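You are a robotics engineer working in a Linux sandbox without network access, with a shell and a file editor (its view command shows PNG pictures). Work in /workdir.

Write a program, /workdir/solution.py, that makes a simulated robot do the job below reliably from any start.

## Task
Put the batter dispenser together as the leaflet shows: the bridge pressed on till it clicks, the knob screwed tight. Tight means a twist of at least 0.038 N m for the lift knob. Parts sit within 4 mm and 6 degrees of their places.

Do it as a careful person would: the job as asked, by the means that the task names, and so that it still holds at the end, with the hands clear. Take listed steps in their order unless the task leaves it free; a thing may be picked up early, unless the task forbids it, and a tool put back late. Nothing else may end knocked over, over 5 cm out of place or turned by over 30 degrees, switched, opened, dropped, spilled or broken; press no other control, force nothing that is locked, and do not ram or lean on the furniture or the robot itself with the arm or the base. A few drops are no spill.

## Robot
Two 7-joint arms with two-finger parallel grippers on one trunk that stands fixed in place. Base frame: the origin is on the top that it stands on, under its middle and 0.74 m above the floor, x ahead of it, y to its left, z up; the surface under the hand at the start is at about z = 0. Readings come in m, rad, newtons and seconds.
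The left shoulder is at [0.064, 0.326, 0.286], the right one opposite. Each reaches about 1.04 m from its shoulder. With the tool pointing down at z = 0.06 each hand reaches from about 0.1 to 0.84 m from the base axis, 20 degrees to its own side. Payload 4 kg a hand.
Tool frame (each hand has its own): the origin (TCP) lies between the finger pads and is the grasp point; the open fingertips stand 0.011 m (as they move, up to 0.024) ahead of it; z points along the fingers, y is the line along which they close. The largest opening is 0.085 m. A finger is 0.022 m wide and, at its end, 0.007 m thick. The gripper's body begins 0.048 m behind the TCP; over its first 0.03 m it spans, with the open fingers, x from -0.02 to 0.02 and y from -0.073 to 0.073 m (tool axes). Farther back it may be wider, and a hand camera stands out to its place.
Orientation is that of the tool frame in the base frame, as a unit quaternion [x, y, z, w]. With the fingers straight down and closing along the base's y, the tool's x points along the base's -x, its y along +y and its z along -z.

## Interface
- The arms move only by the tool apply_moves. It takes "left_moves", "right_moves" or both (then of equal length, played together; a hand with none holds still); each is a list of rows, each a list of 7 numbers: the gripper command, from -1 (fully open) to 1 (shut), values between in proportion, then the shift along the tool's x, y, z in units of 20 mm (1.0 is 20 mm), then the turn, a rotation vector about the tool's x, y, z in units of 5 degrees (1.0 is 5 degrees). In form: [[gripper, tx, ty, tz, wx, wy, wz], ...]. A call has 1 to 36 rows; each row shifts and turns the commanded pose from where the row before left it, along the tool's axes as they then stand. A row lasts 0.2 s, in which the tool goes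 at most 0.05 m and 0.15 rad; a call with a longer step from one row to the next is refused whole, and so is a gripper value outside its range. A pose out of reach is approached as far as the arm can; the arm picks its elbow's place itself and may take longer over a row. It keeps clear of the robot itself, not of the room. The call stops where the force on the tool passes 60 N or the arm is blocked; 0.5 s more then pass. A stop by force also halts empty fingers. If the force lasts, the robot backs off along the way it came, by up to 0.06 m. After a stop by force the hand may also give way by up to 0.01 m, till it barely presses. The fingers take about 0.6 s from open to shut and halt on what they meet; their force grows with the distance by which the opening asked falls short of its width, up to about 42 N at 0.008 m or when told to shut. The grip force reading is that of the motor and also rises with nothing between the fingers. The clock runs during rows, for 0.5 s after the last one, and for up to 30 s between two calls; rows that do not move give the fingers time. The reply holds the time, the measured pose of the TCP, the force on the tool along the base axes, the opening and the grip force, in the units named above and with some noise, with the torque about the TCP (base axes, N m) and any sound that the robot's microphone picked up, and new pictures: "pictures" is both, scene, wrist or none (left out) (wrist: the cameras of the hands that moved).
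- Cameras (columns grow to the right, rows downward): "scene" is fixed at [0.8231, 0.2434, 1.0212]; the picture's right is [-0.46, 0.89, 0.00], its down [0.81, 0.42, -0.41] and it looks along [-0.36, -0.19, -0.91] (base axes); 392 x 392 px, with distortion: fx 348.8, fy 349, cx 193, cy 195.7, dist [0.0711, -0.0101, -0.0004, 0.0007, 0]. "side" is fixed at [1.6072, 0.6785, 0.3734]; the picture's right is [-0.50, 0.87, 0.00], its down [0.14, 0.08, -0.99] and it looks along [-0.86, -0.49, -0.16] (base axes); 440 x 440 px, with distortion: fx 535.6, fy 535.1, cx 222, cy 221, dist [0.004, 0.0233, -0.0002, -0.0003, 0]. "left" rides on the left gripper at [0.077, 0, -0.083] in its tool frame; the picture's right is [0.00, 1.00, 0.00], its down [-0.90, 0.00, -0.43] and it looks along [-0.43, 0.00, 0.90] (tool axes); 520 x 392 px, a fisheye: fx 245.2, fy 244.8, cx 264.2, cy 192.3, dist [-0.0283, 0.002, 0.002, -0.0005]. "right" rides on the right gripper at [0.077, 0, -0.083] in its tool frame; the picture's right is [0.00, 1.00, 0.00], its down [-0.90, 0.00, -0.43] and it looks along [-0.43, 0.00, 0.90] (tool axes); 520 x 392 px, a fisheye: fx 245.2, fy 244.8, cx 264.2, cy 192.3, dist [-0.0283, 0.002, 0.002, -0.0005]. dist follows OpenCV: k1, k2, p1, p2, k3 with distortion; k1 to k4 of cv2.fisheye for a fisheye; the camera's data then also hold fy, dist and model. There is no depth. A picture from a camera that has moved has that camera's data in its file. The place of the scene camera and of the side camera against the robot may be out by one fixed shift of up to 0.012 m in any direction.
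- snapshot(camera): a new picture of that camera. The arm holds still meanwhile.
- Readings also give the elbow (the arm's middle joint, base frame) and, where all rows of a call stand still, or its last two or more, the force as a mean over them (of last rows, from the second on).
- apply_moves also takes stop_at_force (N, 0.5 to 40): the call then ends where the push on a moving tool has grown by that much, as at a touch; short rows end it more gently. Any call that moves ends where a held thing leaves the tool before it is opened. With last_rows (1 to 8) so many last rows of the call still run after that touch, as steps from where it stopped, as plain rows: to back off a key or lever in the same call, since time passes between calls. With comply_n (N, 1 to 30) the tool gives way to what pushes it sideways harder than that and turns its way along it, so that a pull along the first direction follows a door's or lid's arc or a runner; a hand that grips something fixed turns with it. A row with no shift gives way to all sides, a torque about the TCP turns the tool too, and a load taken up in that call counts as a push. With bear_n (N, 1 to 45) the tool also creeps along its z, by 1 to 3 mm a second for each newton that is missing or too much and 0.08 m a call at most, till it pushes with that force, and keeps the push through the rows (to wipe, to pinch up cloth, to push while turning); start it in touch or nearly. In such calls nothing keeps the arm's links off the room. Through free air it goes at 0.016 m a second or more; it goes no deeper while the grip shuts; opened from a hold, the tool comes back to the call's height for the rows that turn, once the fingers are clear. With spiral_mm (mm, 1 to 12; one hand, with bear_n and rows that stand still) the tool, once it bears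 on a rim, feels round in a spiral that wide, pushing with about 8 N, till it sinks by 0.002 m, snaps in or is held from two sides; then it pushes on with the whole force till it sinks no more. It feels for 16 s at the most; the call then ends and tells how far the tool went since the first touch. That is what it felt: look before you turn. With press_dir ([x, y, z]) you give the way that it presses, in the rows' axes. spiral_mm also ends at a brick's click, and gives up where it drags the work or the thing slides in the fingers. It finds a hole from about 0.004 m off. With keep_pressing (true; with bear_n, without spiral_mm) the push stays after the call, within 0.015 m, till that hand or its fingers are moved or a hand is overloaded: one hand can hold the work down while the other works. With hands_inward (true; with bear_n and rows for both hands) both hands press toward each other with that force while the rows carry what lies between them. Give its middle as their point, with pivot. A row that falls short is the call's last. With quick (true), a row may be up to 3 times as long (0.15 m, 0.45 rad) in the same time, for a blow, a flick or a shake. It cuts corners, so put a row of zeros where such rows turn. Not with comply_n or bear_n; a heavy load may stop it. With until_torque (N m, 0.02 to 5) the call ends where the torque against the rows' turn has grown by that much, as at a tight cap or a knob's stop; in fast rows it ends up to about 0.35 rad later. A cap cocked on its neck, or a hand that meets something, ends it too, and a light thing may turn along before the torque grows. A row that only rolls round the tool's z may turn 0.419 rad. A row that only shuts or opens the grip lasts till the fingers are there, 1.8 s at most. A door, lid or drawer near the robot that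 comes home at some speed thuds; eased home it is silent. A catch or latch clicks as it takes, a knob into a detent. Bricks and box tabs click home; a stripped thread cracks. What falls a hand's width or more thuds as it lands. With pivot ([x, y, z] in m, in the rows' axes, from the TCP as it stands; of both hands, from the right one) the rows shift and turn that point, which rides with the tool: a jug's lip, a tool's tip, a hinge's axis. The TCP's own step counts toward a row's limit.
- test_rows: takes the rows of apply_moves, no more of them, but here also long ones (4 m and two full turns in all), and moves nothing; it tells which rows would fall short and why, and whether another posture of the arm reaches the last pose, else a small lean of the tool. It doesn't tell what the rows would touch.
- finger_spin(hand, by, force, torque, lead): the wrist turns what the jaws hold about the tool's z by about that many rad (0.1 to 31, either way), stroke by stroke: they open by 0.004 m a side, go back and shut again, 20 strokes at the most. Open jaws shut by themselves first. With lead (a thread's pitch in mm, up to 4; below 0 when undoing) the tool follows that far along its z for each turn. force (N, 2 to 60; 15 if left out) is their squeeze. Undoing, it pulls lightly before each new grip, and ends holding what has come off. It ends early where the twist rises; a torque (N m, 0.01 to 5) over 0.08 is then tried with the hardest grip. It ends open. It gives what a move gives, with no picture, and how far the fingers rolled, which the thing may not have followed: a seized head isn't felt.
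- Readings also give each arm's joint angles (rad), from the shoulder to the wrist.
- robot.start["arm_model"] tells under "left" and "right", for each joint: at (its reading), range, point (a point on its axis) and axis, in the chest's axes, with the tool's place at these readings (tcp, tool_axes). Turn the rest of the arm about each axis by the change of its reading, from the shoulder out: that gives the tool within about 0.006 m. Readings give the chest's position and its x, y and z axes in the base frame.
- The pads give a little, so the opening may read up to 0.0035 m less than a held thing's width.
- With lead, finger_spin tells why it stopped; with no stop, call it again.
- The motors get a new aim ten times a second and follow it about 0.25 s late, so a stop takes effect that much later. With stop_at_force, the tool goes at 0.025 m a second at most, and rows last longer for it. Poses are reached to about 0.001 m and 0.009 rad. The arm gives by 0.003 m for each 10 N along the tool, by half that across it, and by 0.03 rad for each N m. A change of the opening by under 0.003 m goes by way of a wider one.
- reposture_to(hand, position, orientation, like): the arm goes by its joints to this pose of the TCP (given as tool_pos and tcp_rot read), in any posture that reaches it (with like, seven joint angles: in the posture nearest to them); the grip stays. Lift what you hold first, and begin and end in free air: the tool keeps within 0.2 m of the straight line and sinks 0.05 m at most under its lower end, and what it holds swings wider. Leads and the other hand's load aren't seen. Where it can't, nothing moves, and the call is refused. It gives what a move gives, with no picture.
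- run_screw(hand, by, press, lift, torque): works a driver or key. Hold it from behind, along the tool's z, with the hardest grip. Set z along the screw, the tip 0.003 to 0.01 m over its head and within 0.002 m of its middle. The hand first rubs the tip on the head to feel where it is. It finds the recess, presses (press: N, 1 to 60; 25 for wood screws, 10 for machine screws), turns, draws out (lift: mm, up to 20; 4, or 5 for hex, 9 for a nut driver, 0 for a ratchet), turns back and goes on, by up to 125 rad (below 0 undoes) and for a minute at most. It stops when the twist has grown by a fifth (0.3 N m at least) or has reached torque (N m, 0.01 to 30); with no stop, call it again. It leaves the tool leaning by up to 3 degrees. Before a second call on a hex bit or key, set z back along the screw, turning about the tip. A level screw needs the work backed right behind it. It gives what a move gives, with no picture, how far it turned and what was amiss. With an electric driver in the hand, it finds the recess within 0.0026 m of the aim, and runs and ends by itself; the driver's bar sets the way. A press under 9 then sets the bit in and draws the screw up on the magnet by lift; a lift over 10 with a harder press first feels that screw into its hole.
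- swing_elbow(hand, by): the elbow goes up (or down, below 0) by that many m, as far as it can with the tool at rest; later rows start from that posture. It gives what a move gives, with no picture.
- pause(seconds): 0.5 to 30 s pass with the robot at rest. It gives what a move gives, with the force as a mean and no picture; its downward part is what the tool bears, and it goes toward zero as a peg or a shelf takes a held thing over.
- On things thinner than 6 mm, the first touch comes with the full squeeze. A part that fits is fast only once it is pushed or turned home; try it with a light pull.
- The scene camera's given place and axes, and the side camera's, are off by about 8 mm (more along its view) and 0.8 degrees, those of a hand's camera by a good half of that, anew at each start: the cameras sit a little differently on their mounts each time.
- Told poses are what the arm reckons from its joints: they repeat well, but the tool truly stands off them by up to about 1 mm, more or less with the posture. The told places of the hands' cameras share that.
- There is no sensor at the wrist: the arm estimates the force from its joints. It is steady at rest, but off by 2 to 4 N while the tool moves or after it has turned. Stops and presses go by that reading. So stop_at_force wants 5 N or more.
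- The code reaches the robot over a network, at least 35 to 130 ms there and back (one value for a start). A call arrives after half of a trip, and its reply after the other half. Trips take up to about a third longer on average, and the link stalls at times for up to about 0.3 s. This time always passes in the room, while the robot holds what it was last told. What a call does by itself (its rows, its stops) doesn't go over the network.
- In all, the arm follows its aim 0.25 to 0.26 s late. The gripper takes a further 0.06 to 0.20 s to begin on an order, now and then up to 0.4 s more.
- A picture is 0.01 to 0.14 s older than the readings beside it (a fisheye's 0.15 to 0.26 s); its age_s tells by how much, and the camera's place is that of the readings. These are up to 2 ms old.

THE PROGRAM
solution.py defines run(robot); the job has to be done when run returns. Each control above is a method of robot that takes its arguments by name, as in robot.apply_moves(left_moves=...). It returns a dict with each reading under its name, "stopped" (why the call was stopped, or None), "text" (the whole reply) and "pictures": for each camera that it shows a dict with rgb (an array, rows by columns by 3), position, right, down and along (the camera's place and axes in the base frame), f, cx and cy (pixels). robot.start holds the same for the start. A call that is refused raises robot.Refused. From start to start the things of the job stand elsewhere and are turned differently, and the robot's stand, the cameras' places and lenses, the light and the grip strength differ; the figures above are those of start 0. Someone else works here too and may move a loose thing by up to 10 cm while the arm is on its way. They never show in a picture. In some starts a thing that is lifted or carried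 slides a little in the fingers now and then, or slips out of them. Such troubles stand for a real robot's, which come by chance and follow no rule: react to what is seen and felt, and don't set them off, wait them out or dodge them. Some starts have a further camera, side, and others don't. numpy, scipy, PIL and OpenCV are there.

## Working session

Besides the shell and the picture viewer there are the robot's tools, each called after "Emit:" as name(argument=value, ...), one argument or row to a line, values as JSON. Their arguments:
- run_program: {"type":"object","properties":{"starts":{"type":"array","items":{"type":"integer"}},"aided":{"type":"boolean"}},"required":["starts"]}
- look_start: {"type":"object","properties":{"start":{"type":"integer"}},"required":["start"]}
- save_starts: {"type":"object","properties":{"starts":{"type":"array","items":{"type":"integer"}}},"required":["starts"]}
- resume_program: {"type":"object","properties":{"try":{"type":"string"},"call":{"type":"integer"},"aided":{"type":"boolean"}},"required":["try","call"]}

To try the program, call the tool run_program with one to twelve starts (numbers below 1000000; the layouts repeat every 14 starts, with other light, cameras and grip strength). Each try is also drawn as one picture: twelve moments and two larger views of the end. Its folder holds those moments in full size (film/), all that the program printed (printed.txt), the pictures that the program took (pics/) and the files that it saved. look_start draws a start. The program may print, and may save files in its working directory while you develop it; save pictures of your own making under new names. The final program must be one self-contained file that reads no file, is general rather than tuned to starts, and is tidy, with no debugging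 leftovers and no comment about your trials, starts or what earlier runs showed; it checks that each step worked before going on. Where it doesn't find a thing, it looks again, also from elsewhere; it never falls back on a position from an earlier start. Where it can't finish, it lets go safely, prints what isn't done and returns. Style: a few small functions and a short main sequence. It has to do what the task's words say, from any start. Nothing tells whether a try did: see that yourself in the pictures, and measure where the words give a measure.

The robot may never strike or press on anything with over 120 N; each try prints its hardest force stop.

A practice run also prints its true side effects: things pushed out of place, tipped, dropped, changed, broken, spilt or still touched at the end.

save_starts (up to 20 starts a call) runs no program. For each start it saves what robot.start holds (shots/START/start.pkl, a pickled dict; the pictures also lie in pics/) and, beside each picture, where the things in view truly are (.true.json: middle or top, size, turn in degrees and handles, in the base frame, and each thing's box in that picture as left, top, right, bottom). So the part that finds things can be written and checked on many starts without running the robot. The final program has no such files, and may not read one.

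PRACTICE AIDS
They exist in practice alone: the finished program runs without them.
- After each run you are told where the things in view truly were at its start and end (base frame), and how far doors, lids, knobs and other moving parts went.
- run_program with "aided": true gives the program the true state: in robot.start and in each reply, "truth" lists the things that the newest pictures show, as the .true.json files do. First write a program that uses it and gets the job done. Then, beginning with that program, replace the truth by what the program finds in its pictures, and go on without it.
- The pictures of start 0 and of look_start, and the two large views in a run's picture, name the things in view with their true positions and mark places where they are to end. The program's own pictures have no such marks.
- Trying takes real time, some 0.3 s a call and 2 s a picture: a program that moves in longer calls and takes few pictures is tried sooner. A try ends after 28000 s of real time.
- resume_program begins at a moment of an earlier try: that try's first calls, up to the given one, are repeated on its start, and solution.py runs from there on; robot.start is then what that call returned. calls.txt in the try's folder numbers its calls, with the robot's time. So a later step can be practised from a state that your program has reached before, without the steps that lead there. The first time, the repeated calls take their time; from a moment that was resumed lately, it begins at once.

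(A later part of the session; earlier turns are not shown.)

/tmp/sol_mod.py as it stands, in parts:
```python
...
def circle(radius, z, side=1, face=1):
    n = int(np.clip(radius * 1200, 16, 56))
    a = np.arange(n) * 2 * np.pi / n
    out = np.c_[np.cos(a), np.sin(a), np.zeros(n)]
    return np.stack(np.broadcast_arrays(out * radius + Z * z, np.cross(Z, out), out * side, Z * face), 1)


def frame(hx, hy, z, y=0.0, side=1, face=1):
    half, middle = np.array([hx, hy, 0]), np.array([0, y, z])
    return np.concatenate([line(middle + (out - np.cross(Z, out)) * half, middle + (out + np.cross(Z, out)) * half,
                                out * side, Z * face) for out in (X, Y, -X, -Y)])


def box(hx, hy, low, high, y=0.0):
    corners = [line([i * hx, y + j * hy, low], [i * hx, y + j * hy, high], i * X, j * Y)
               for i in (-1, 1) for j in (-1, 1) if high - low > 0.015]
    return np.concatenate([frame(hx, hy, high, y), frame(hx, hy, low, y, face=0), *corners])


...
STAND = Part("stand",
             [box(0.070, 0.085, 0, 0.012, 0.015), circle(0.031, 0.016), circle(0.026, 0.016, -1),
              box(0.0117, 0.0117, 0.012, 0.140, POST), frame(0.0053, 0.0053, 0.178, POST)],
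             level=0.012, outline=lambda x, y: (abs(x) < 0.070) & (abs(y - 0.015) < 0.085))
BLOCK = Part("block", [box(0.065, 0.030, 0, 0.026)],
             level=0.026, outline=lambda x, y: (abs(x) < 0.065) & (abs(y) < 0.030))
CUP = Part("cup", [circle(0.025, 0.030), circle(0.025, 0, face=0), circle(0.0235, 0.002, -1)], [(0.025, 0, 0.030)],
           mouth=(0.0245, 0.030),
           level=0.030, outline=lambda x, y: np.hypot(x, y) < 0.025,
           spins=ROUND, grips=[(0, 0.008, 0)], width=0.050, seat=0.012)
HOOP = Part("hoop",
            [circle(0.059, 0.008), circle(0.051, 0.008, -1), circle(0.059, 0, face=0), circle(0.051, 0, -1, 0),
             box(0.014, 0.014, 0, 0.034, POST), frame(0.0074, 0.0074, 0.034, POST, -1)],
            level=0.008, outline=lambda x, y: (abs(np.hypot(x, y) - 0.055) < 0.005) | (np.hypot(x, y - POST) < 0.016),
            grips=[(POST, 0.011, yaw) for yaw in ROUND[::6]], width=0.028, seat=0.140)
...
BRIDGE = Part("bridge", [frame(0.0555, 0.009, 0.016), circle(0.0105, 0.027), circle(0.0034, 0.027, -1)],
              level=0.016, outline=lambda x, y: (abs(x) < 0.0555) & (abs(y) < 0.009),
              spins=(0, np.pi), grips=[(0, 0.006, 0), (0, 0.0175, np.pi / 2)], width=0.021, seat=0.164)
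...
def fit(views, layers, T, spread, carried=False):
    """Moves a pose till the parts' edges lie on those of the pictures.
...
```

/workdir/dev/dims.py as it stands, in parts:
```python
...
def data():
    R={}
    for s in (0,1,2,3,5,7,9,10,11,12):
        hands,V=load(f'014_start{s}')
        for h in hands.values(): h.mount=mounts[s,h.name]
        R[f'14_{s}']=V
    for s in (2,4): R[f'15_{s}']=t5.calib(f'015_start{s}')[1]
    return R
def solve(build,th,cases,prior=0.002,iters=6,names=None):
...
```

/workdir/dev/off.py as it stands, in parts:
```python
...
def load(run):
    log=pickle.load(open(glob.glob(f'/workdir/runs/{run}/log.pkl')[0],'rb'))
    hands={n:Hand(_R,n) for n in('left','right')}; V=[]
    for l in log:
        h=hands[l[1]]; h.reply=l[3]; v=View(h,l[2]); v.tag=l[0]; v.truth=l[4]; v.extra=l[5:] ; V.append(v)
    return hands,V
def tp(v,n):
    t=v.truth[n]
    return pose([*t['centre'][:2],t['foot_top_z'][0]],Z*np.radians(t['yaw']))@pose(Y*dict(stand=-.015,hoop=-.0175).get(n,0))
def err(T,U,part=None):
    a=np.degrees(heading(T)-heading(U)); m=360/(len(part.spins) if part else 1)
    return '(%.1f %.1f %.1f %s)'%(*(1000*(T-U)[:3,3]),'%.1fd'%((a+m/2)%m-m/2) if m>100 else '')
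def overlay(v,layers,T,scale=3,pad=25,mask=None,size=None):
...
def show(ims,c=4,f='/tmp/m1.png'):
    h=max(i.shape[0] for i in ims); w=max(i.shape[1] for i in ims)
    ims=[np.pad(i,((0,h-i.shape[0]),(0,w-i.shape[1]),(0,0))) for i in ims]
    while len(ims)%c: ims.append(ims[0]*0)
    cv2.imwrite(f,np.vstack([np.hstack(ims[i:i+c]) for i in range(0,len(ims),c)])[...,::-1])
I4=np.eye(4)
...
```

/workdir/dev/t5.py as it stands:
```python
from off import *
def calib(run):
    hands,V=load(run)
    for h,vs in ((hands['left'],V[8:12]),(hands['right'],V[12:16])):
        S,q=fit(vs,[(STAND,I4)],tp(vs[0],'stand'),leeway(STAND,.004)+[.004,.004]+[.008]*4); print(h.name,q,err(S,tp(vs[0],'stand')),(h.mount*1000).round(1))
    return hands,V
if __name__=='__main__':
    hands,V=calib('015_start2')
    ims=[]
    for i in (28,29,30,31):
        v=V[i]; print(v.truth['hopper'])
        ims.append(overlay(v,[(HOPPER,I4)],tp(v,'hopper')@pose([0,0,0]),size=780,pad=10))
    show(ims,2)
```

View /tmp/m1.png

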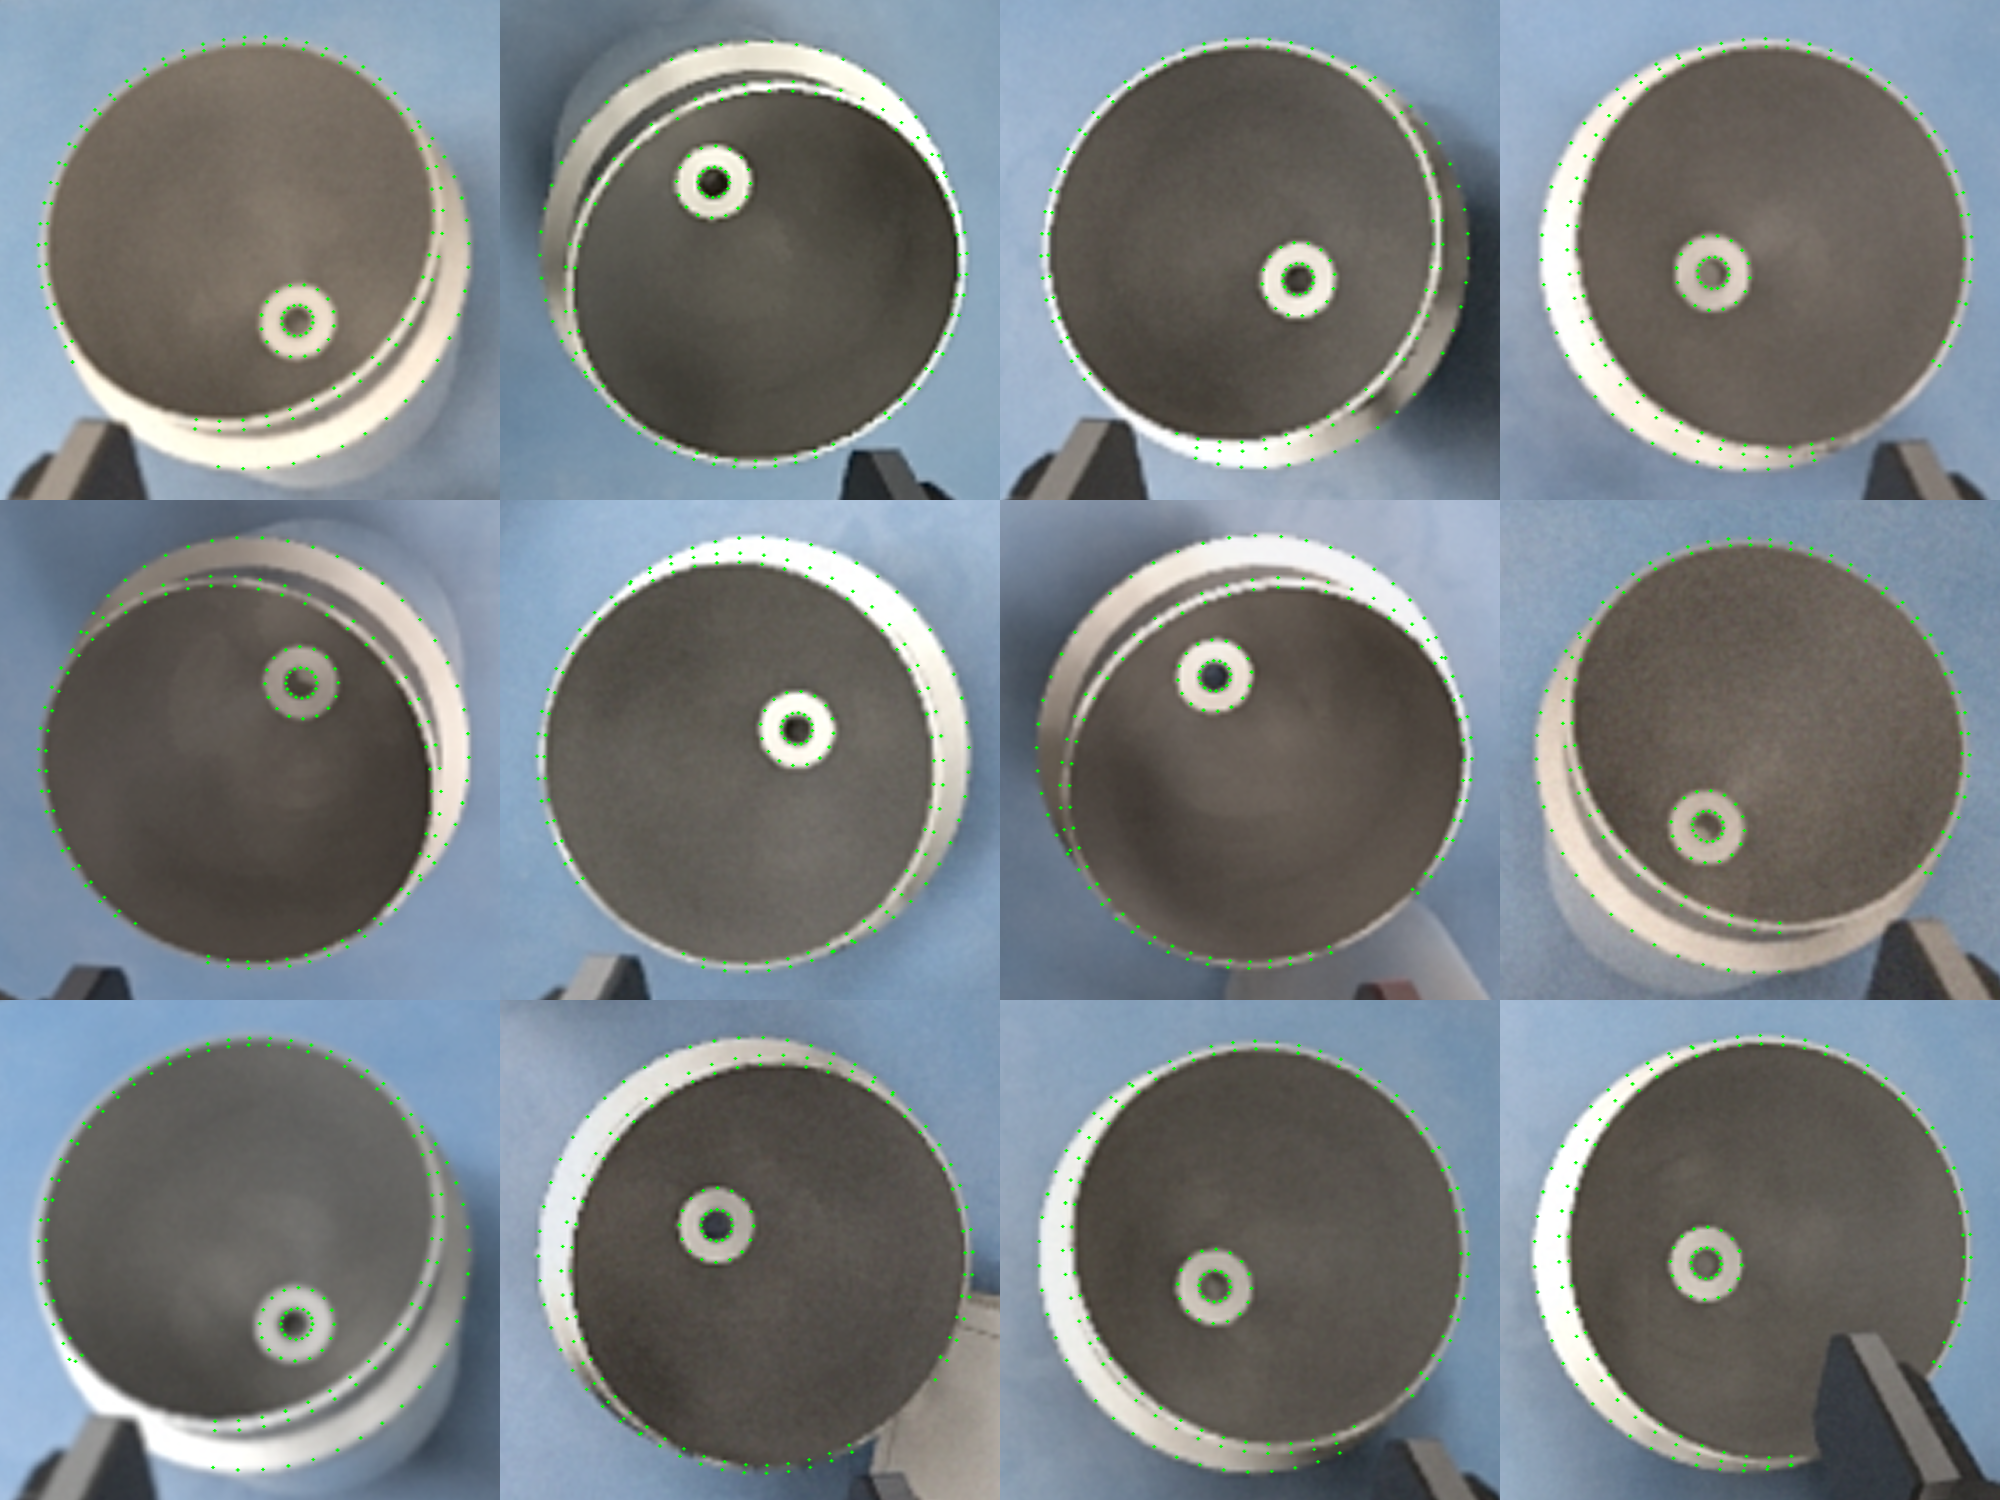

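```bash
cd /workdir/dev; cat > dims2.py <<'E'
from dims import *
from dataclasses import replace
R=data(); ims=[]
def cs(tag,name,extra,spread): return [([v],tp(v,name),spread) for k,V in R.items() for v in V if v.tag==tag]+[([R[k][i]],tp(R[k][i],name),spread) for k,i in extra]
def go(b,th,cases,n=5):
    th,Ts=solve(b,th,cases); ims.extend([overlay(c[0][0],[(b(th),I4)],T,size=400,pad=10) for c,T in list(zip(cases,Ts))[-n:]])
print('hoop'); go(lambda t:replace(HOOP,lines=[circle(t[0],t[2]),circle(t[1],t[2],-1),circle(t[0],0,face=0),circle(t[1],0,-1,0),box(t[3],t[3],0,.034,t[5]),frame(t[4],t[4],.034,t[5],-1)]),[.059,.051,.008,.014,.0074,.08],cs('hoop','hoop',[('15_2',22),('15_2',23),('15_4',22),('15_4',23)],[.003,.003,0,0,0,.02]))
print('cup'); go(lambda t:replace(CUP,lines=[circle(t[0],.03),circle(t[1],0,face=0),circle(t[2],t[3],-1)],tubes=[(t[1],0,.03)]),[.025,.025,.0235,.002],cs('cup','cup',[('15_2',16),('15_2',17),('15_4',16),('15_4',17)],[.003,.003]))
print('bridge'); go(lambda t:replace(BRIDGE,lines=[frame(t[0],t[1],t[2]),circle(t[3],.027),circle(t[4],.027,-1)]),[.0555,.0095,.016,.0105,.0034],cs('bridge','bridge',[],[.003,.003,0,0,0,.02]))
print('block'); go(lambda t:replace(BLOCK,lines=[box(t[0],t[1],0,t[2])]),[.065,.03,.026],cs('rod','block',[],[.003,.003,0,0,0,.02]))
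print('stand'); cases=[([V[i] for i in idx],tp(V[idx[0]],'stand'),[.003,.003,0,0,0,.02]) for k,idx in (('15_2',(8,9,10,11)),('15_2',(12,13,14,15)),('15_4',(8,9,10,11)),('15_4',(12,13,14,15)),('15_2',(20,21)),('15_4',(20,21))) for V in [R[k]]]
go(lambda t:replace(STAND,lines=[box(t[0],t[1],0,t[2],t[3]),circle(t[4],.016),circle(t[5],.016,-1),box(t[6],t[6],.012,t[7],t[8]),frame(t[9],t[9],t[10],t[8])]),[.07,.085,.012,.015,.031,.026,.0117,.14,.08,.0053,.178],cases)
show(ims,5)
E
time python -B dims2.py
```

```text
left 0.9114785992217899 (0.3 -0.3 0.0 -0.5d) [1.6 2.8 0.9 1.5 2.6 0.3]
right 0.9520333680917622 (1.8 -1.1 0.0 -0.4d) [ 1.1  3.2 -3.2 -8.1  4.3  1.4]
left 0.9114785992217899 (0.4 1.7 0.0 -0.8d) [  0.6  -2.3  -1.2 -16.5  -2.9  -2.8]
right 0.9239465570400822 (-0.3 1.2 0.0 -0.2d) [ 3.5 -5.4  5.6 -6.   2.6 -0.2]
hoop
0 q 0.827 [59.44 51.18  8.24 14.01  7.45 80.69]
1 q 0.889 [59.6  51.29  8.34 14.01  7.46 80.97]
2 q 0.895 [59.62 51.36  8.48 13.98  7.45 81.07]
3 q 0.894 [59.62 51.38  8.51 13.97  7.46 81.11]
4 q 0.886 [59.61 51.39  8.53 13.99  7.45 81.13]
5 q 0.885 [59.6  51.39  8.54 14.    7.44 81.14]
sd [0.06 0.04 0.14 0.05 0.07 0.08]
cup
0 q 0.819 [24.84 24.84 23.57  1.46]
1 q 0.819 [24.74 24.71 23.65  1.29]
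2 q 0.822 [24.69 24.65 23.67  1.17]
3 q 0.825 [24.64 24.59 23.72  1.09]
4 q 0.828 [24.61 24.55 23.76  1.09]
5 q 0.838 [24.56 24.51 23.83  0.99]
sd [0.05 0.09 0.11 0.47]
bridge
0 q 0.864 [55.91  9.11 16.03 10.97  3.22]
1 q 0.901 [56.02  9.04 15.99 11.09  3.21]
2 q 0.908 [55.98  8.97 16.15 11.12  3.2 ]
3 q 0.908 [55.97  8.96 16.2  11.13  3.2 ]
4 q 0.911 [55.97  8.96 16.2  11.14  3.2 ]
5 q 0.911 [55.97  8.96 16.2  11.14  3.2 ]
sd [0.17 0.05 0.41 0.07 0.07]
block
0 q 0.964 [65.07 30.02 25.9 ]
1 q 0.962 [65.1  30.02 25.92]
2 q 0.965 [65.1  30.03 25.91]
3 q 0.962 [65.09 30.03 25.89]
4 q 0.965 [65.08 30.03 25.94]
5 q 0.961 [65.08 30.03 25.89]
sd [0.22 0.13 0.95]
stand
0 q 0.909 [ 70.01  85.    11.57  15.07  31.03  25.42  11.71 140.45  80.09   5.23 178.48]
1 q 0.916 [ 70.02  85.02  11.49  15.08  31.03  25.32  11.71 140.58  80.12   5.21 178.68]
2 q 0.916 [ 70.07  85.05  11.37  15.08  31.03  25.34  11.71 140.57  80.09   5.18 178.74]
3 q 0.916 [ 70.09  85.06  11.36  15.09  31.03  25.34  11.71 140.58  80.1    5.17 178.74]
4 q 0.916 [ 70.09  85.05  11.36  15.08  31.03  25.35  11.72 140.58  80.1    5.17 178.74]
5 q 0.915 [ 70.1   85.05  11.39  15.09  31.03  25.35  11.72 140.6   80.1    5.16 178.73]
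sd [0.07 0.08 0.27 0.09 0.06 0.07 0.04 0.35 0.09 0.07 0.23]
real	0m13.765s
user	0m18.208s
sys	0m1.058s
```

View /tmp/m1.png

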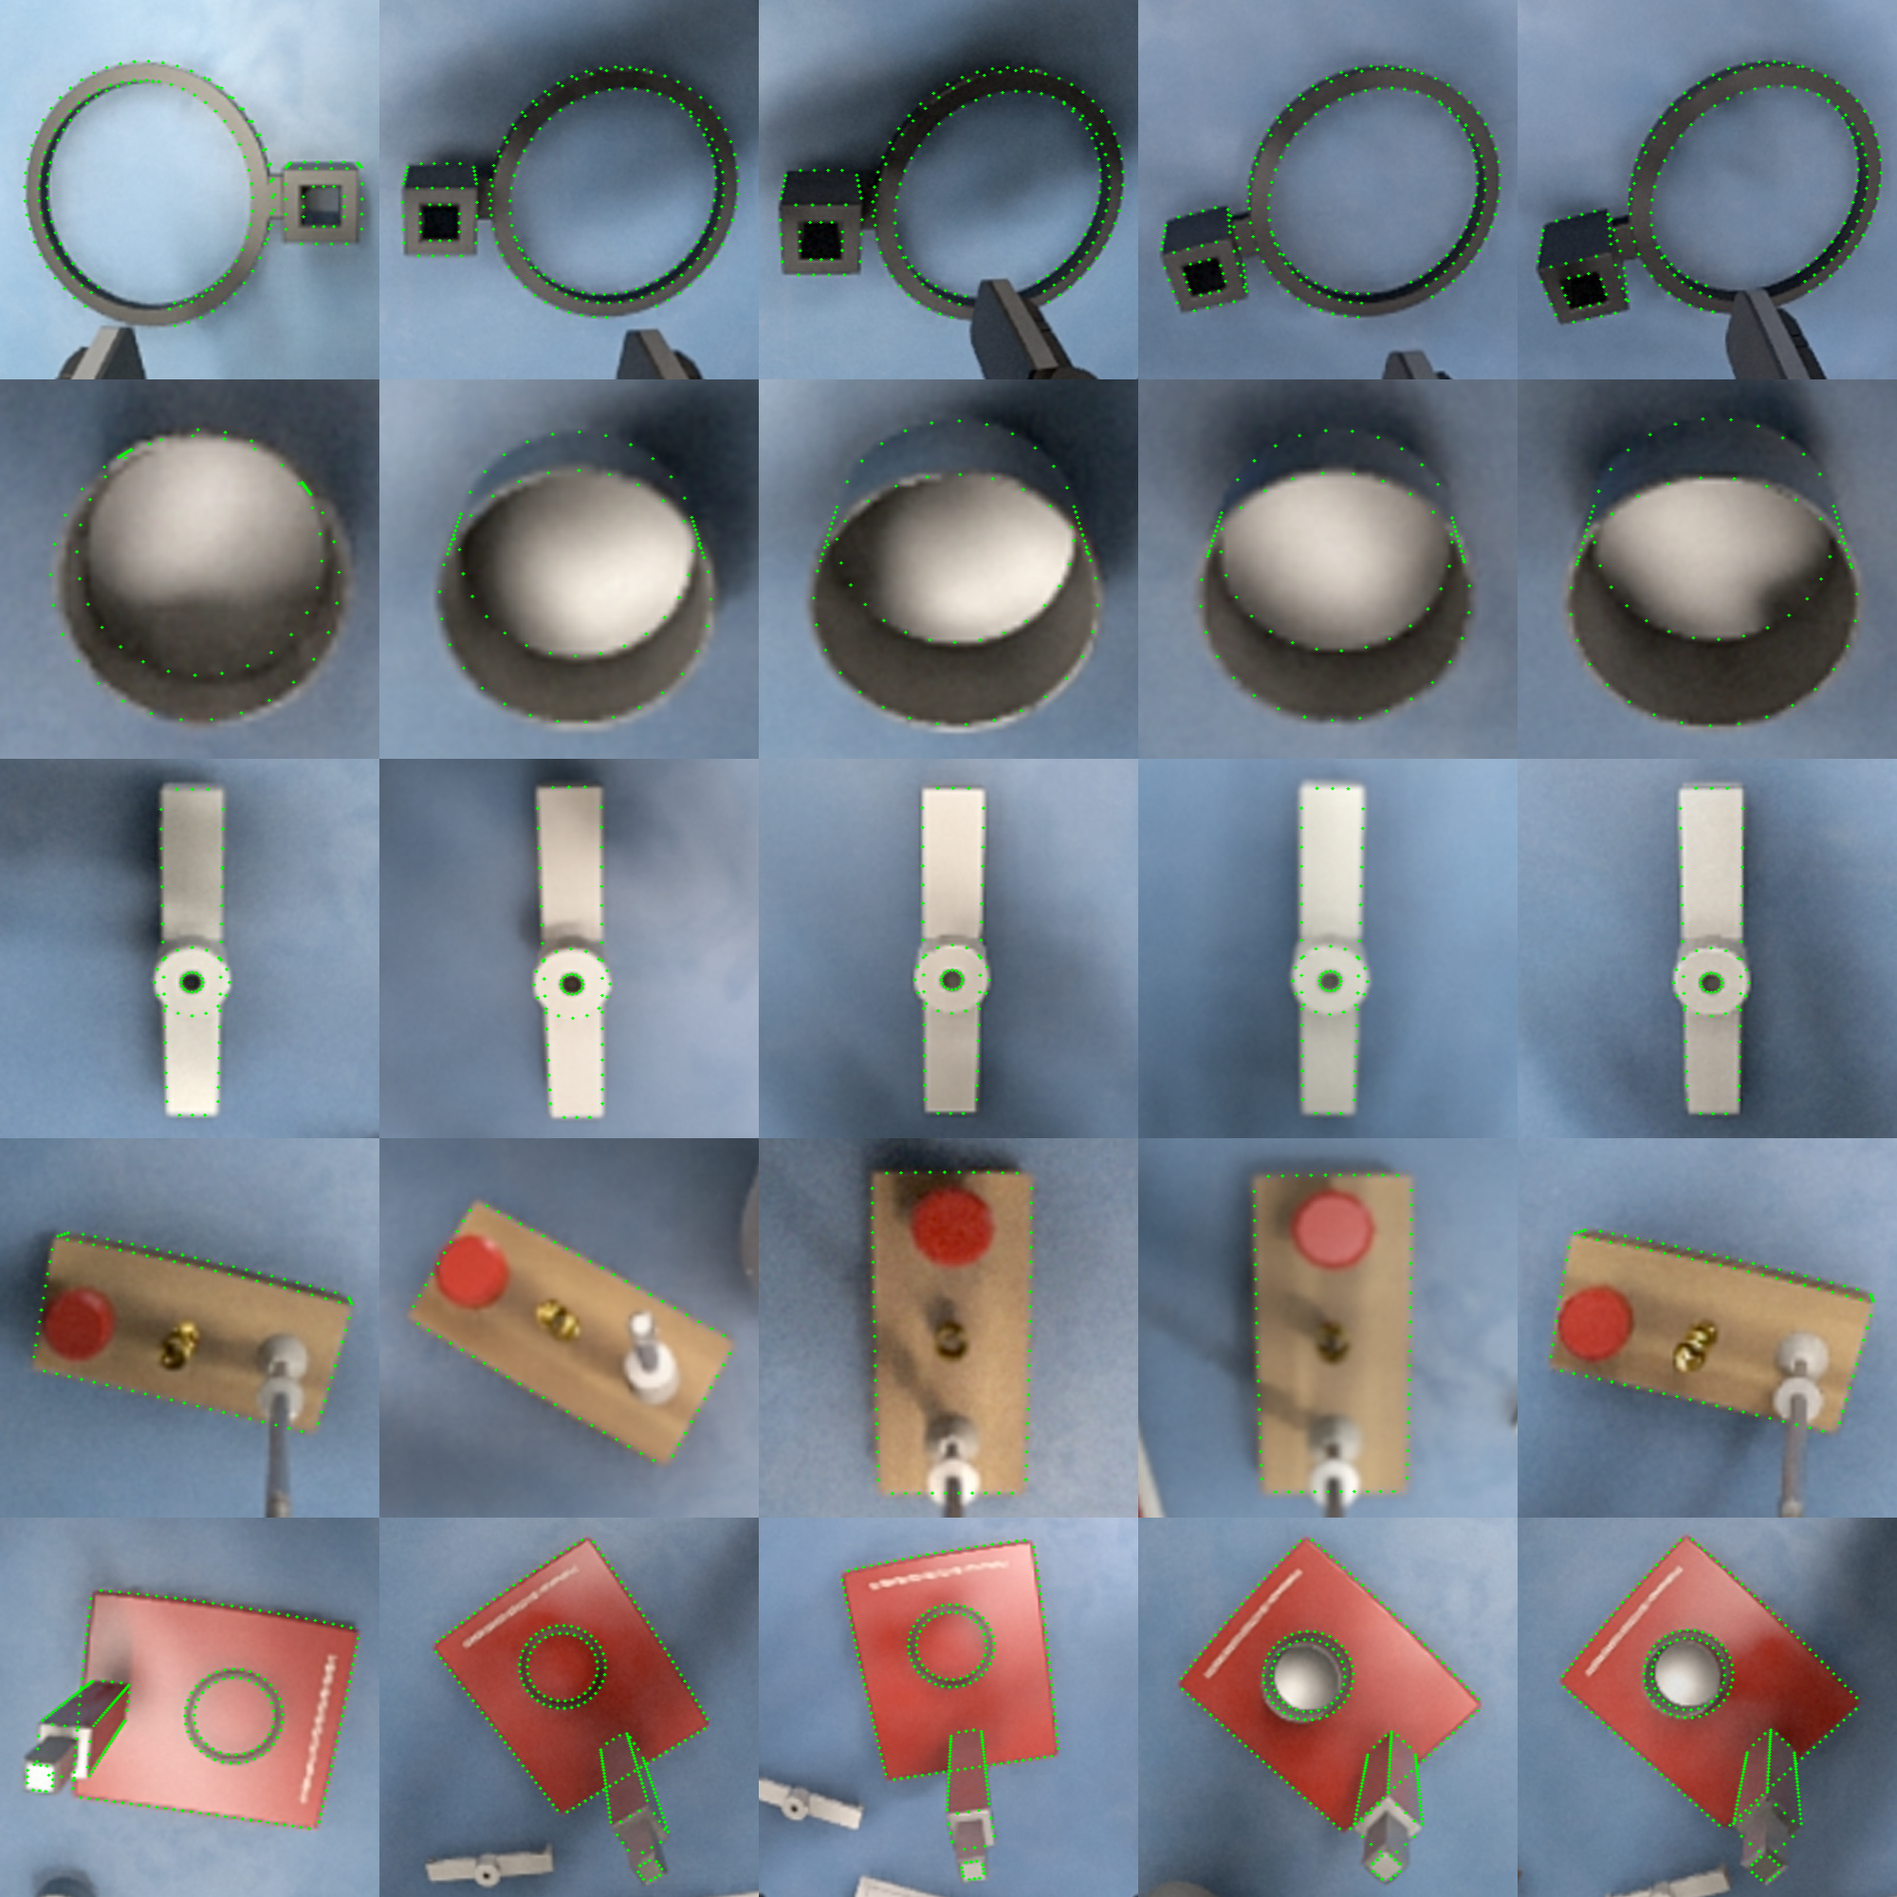

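```bash
cd /workdir/dev; python -B - <<'E'
import json,glob
for s in (0,2,4,9):
    for t in json.load(open(sorted(glob.glob(f'/workdir/shots/{s}/pics/*scene*.true.json'))[0])):
        if isinstance(t,dict): print(s,{k:v for k,v in t.items() if k!='box'})
        else: print(t)
E
```

```text
time_s
things
time_s
things
time_s
things
time_s
things
```

```bash
cd /workdir/dev; python -B - <<'E'
import json,glob
for s in range(14):
    print('--',s)
    for t in json.load(open(sorted(glob.glob(f'/workdir/shots/{s}/pics/*scene*.true.json'))[0]))['things']:
        if s==0 or t['name'].split()[-1] not in ('rod','spring','knob'): print('  ',t['name'],t.get('centre'),t.get('size') if s==0 or t['name'].split()[-1] not in('stand','cup','bracket','hopper','bridge','block') else '',t.get('yaw'))
E
```

```text
-- 0
   dispenser stand [0.475, 0.078, 0.089] [0.14, 0.17, 0.178] -98.0
   drip cup [0.422, -0.071, 0.015] [0.05, 0.05, 0.03] -139.0
   hoop bracket [0.682, 0.133, 0.017] [0.118, 0.153, 0.034] -9.0
   batter hopper [0.869, -0.015, 0.069] [0.114, 0.114, 0.12] -171.0
   valve rod [0.223, -0.084, 0.096] [0.022, 0.022, 0.176] -175.0
   valve spring [0.181, -0.088, 0.045] [0.013, 0.013, 0.037] -175.0
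   guide bridge [0.292, 0.152, 0.014] [0.111, 0.021, 0.027] -169.0
   lift knob [0.139, -0.091, 0.04] [0.03, 0.03, 0.028] -175.0
   parts block [0.181, -0.088, 0.023] [0.13, 0.06, 0.046] -175.0
   leaflet [0.608, -0.313, 0.133] [0.42, 0.193, 0.265] -179.0
-- 1
   dispenser stand [0.263, 0.077, 0.089]  -84.0
   drip cup [0.401, 0.022, 0.015]  10.0
   hoop bracket [0.222, 0.264, 0.017]  -72.0
   batter hopper [0.255, 0.456, 0.069]  -105.0
   guide bridge [0.117, 0.02, 0.014]  -61.0
   leaflet [0.587, 0.073, 0.133] [0.42, 0.193, 0.265] -88.0
   parts block [0.251, -0.25, 0.023]  -114.0
   draining pot [0.255, 0.456, 0.052] [0.111, 0.111, 0.104] -105.0
-- 2
   dispenser stand [0.213, 0.133, 0.089]  -159.0
   drip cup [0.396, 0.11, 0.015]  -114.0
   hoop bracket [0.44, -0.066, 0.017]  -65.0
   batter hopper [0.829, -0.074, 0.069]  -153.0
   guide bridge [0.551, 0.132, 0.014]  51.0
   leaflet [0.597, -0.281, 0.133] [0.42, 0.193, 0.265] -177.0
   parts block [0.133, -0.105, 0.023]  -170.0
   draining pot [0.829, -0.074, 0.052] [0.111, 0.111, 0.104] -153.0
-- 3
   dispenser stand [0.548, -0.087, 0.089]  -80.0
   drip cup [0.1, 0.101, 0.015]  -130.0
   hoop bracket [0.498, 0.203, 0.017]  -161.0
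   batter hopper [0.836, 0.065, 0.069]  -163.0
   guide bridge [0.375, 0.014, 0.014]  -114.0
   leaflet [0.433, -0.321, 0.133] [0.42, 0.193, 0.265] 179.0
   parts block [0.283, -0.105, 0.023]  -166.0
   draining pot [0.836, 0.065, 0.052] [0.111, 0.111, 0.104] -163.0
-- 4
   dispenser stand [0.289, 0.02, 0.089]  -66.0
   drip cup [0.141, -0.178, 0.015]  -8.0
   hoop bracket [0.343, 0.283, 0.017]  95.0
   batter hopper [0.317, 0.512, 0.069]  -68.0
   guide bridge [0.431, -0.08, 0.014]  -94.0
   leaflet [0.61, 0.187, 0.133] [0.42, 0.193, 0.265] -94.0
   parts block [0.377, -0.276, 0.023]  -60.0
   draining pot [0.317, 0.512, 0.052] [0.111, 0.111, 0.104] -68.0
-- 5
   dispenser stand [0.225, 0.053, 0.089]  -124.0
   drip cup [0.172, -0.103, 0.015]  148.0
   hoop bracket [0.271, 0.291, 0.017]  -75.0
   batter hopper [0.379, 0.492, 0.069]  -63.0
   guide bridge [0.476, -0.263, 0.014]  -8.0
   leaflet [0.521, 0.053, 0.133] [0.42, 0.193, 0.265] -90.0
   parts block [0.338, -0.204, 0.023]  -90.0
   draining pot [0.379, 0.492, 0.052] [0.111, 0.111, 0.104] -63.0
-- 6
   dispenser stand [0.231, 0.011, 0.089]  78.0
   drip cup [0.391, -0.237, 0.015]  91.0
   hoop bracket [0.285, 0.221, 0.017]  54.0
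   batter hopper [0.264, 0.411, 0.069]  -104.0
   guide bridge [0.255, -0.127, 0.014]  -150.0
   leaflet [0.501, 0.025, 0.133] [0.42, 0.193, 0.265] -90.0
   parts block [0.28, -0.265, 0.023]  -103.0
   draining pot [0.264, 0.411, 0.052] [0.111, 0.111, 0.104] -104.0
-- 7
   dispenser stand [0.177, 0.027, 0.089]  86.0
   drip cup [0.354, 0.062, 0.015]  -29.0
   hoop bracket [0.264, 0.251, 0.017]  31.0
   batter hopper [0.196, 0.507, 0.069]  -74.0
   guide bridge [0.2, -0.146, 0.014]  -114.0
   leaflet [0.568, 0.158, 0.133] [0.42, 0.193, 0.265] -91.0
   parts block [0.339, -0.242, 0.023]  -57.0
-- 8
   dispenser stand [0.246, 0.008, 0.089]  -55.0
   drip cup [0.438, -0.301, 0.015]  43.0
   hoop bracket [0.356, 0.288, 0.017]  66.0
   batter hopper [0.424, 0.46, 0.069]  -92.0
   guide bridge [0.423, 0.116, 0.014]  89.0
   leaflet [0.584, -0.017, 0.133] [0.42, 0.193, 0.265] -93.0
   parts block [0.31, -0.217, 0.023]  -61.0
   draining pot [0.424, 0.46, 0.052] [0.111, 0.111, 0.104] -92.0
-- 9
   dispenser stand [0.172, -0.012, 0.089]  -94.0
   drip cup [0.126, -0.142, 0.015]  -26.0
   hoop bracket [0.024, 0.195, 0.017]  -91.0
   batter hopper [0.299, 0.218, 0.06]  -15.0
   guide bridge [0.294, -0.172, 0.014]  101.0
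   leaflet [0.482, -0.084, 0.133] [0.42, 0.193, 0.265] -95.0
   parts block [0.181, -0.377, 0.023]  -71.0
-- 10
   dispenser stand [0.441, -0.08, 0.089]  118.0
   drip cup [0.147, 0.038, 0.015]  144.0
   hoop bracket [0.63, 0.17, 0.017]  -131.0
   batter hopper [0.915, 0.005, 0.069]  -174.0
   guide bridge [0.36, 0.175, 0.014]  15.0
   leaflet [0.485, -0.318, 0.133] [0.42, 0.193, 0.265] 180.0
   parts block [0.161, -0.149, 0.023]  -170.0
-- 11
   dispenser stand [0.504, 0.098, 0.089]  -3.0
   drip cup [0.373, 0.182, 0.015]  -67.0
   hoop bracket [0.728, 0.054, 0.017]  90.0
   batter hopper [0.906, -0.095, 0.069]  -153.0
   guide bridge [0.33, -0.019, 0.014]  56.0
   leaflet [0.442, -0.316, 0.133] [0.42, 0.193, 0.265] -176.0
   parts block [0.256, -0.14, 0.023]  172.0
-- 12
   dispenser stand [0.22, 0.225, 0.089]  -93.0
   drip cup [0.495, -0.122, 0.015]  -38.0
   hoop bracket [0.69, 0.136, 0.017]  -147.0
   batter hopper [0.733, -0.126, 0.06]  7.0
   guide bridge [0.445, 0.051, 0.014]  -155.0
   parts block [0.277, -0.035, 0.023]  152.0
   leaflet [0.51, -0.305, 0.133] [0.42, 0.193, 0.265] -179.0
-- 13
   dispenser stand [0.474, 0.011, 0.089]  136.0
   drip cup [0.297, 0.132, 0.015]  -70.0
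   hoop bracket [0.693, 0.056, 0.017]  100.0
   batter hopper [0.74, -0.109, 0.06]  -27.0
   guide bridge [0.552, -0.142, 0.014]  -5.0
   leaflet [0.514, -0.319, 0.133] [0.42, 0.193, 0.265] 177.0
   parts block [0.266, -0.035, 0.023]  -173.0
```

```bash
cd /workdir/dev; cat > dims3.py <<'E'
from dims import *
from dataclasses import replace
R=data(); V=R['15_2']
print('hoop mounted, 2 views: r_out r_in ztop zbottom post zsocket')
b=lambda t:replace(HOOP,lines=[circle(t[0],t[2]),circle(t[1],t[2],-1),circle(t[0],t[3],face=0),circle(t[1],t[3],-1,0),box(.014,.014,0,t[5],t[4]),frame(.0074,.0074,t[5],t[4],-1)])
solve(b,[.0595,.0513,.008,0,.0805,.034],[([V[26],V[27]],tp(V[27],'hoop'),[.003,.003,0,.01,.01,.02])],prior=.004)
print('on table')
cs=[([v],tp(v,'hoop'),[.003,.003,0,0,0,.02]) for k,W in R.items() for v in W if v.tag=='hoop']+[([R[k][22],R[k][23]],tp(R[k][22],'hoop'),[.003,.003,0,0,0,.02]) for k in ('15_2','15_4')]
solve(b,[.0595,.0513,.008,0,.0805,.034],cs,prior=.004,iters=8)
for c in cs:
    T,q=fit(c[0],[(HOOP,I4)],c[1],[.003,.003,.003,0,0,.02]); print('%.2f'%q,err(T,c[1],HOOP),c[0][0].hand.name,(c[0][0].hand.mount*1000).round(1))
print('stand z in later views')
for k,idx in (('15_2',(18,19)),('15_2',(20,21)),('15_2',(24,25)),('15_2',(26,27)),('15_4',(20,21))):
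    vs=[R[k][i] for i in idx]; U=tp(vs[0],'stand'); T,q=fit(vs,[(STAND,I4)],U,[.003,.003,.003,0,0,.02]); print(k,idx,'%.2f'%q,err(T,U,STAND))
E
time python -B dims3.py
```

```text
left 0.9114785992217899 (0.3 -0.3 0.0 -0.5d) [1.6 2.8 0.9 1.5 2.6 0.3]
right 0.9520333680917622 (1.8 -1.1 0.0 -0.4d) [ 1.1  3.2 -3.2 -8.1  4.3  1.4]
left 0.9114785992217899 (0.4 1.7 0.0 -0.8d) [  0.6  -2.3  -1.2 -16.5  -2.9  -2.8]
right 0.9239465570400822 (-0.3 1.2 0.0 -0.2d) [ 3.5 -5.4  5.6 -6.   2.6 -0.2]
hoop mounted, 2 views: r_out r_in ztop zbottom post zsocket
0 q 0.883 [59.17 50.78 10.25  2.4  80.04 35.25]
1 q 0.923 [58.98 50.71 11.07  3.07 80.16 35.01]
2 q 0.934 [58.89 50.74 11.39  3.21 80.26 34.69]
3 q 0.934 [58.87 50.74 11.46  3.23 80.34 34.5 ]
4 q 0.930 [58.86 50.75 11.49  3.2  80.38 34.45]
5 q 0.932 [58.88 50.76 11.45  3.2  80.41 34.4 ]
sd [0.15 0.13 0.38 0.49 0.28 0.73]
on table
0 q 0.883 [59.23 50.96  9.66  1.65 80.34 34.26]
1 q 0.894 [59.15 50.87 10.04  2.07 80.32 34.18]
2 q 0.893 [59.16 50.92 10.1   1.93 80.39 34.01]
3 q 0.891 [59.12 50.9  10.18  1.95 80.37 34.02]
4 q 0.892 [59.12 50.9  10.18  1.95 80.38 34.01]
5 q 0.894 [59.12 50.9  10.19  1.95 80.39 34.03]
6 q 0.892 [59.12 50.9  10.19  1.95 80.39 34.02]
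7 q 0.889 [59.14 50.93 10.15  1.9  80.42 34.02]
sd [0.12 0.1  0.38 0.4  0.17 0.29]
0.89 (-0.4 1.1 2.3 0.1d) left [  2.6  -4.1  -1.6 -13.3  -6.8  -4.2]
0.93 (-1.2 -1.8 1.4 0.4d) right [ 4.3 -2.   1.8 -5.9  8.5  1.9]
0.92 (-0.2 -1.0 2.6 -0.3d) left [1.4 2.7 0.8 1.4 2.9 0.3]
0.91 (1.9 1.2 4.2 -0.1d) right [ 2.9 -0.3  4.9 -2.2  7.2  1.8]
0.93 (-0.6 -0.7 -3.5 -0.4d) right [ 0.  -0.5  0.4  1.  -0.  -0.5]
0.90 (1.1 1.2 1.8 0.1d) right [ 1.1  6.4 -6.5 -8.1  1.1 -0.7]
0.98 (-0.1 -2.0 1.4 0.2d) right [ -1.    2.  -12.2 -15.    4.7   2.9]
0.89 (0.5 -0.5 2.6 -0.6d) left [-2.8 -0.3  5.4 -0.7  1.1  0.8]
0.92 (2.0 0.6 3.3 -0.4d) left [ 1.2 -0.4 -4.2 -2.4  7.8 -0. ]
0.96 (-1.0 -0.4 -0.1 0.6d) left [ 2.3 -2.6 -3.4 -4.7 10.5 -2.1]
0.89 (1.4 -1.3 2.4 -0.3d) right [ 1.1  3.2 -3.2 -8.1  4.3  1.4]
0.92 (0.6 1.0 2.2 -0.3d) right [ 3.5 -5.4  5.6 -6.   2.6 -0.2]
stand z in later views
15_2 (18, 19) 0.89 (1.9 -0.7 -0.2 -0.4d)
15_2 (20, 21) 0.88 (1.7 -0.9 0.0 -0.4d)
15_2 (24, 25) 0.83 (1.7 -0.9 -0.2 -0.7d)
15_2 (26, 27) 0.76 (2.0 -0.6 -0.4 -0.7d)
15_4 (20, 21) 0.87 (0.4 1.6 -0.5 -0.9d)
real	0m7.766s
user	0m9.889s
sys	0m0.872s
```

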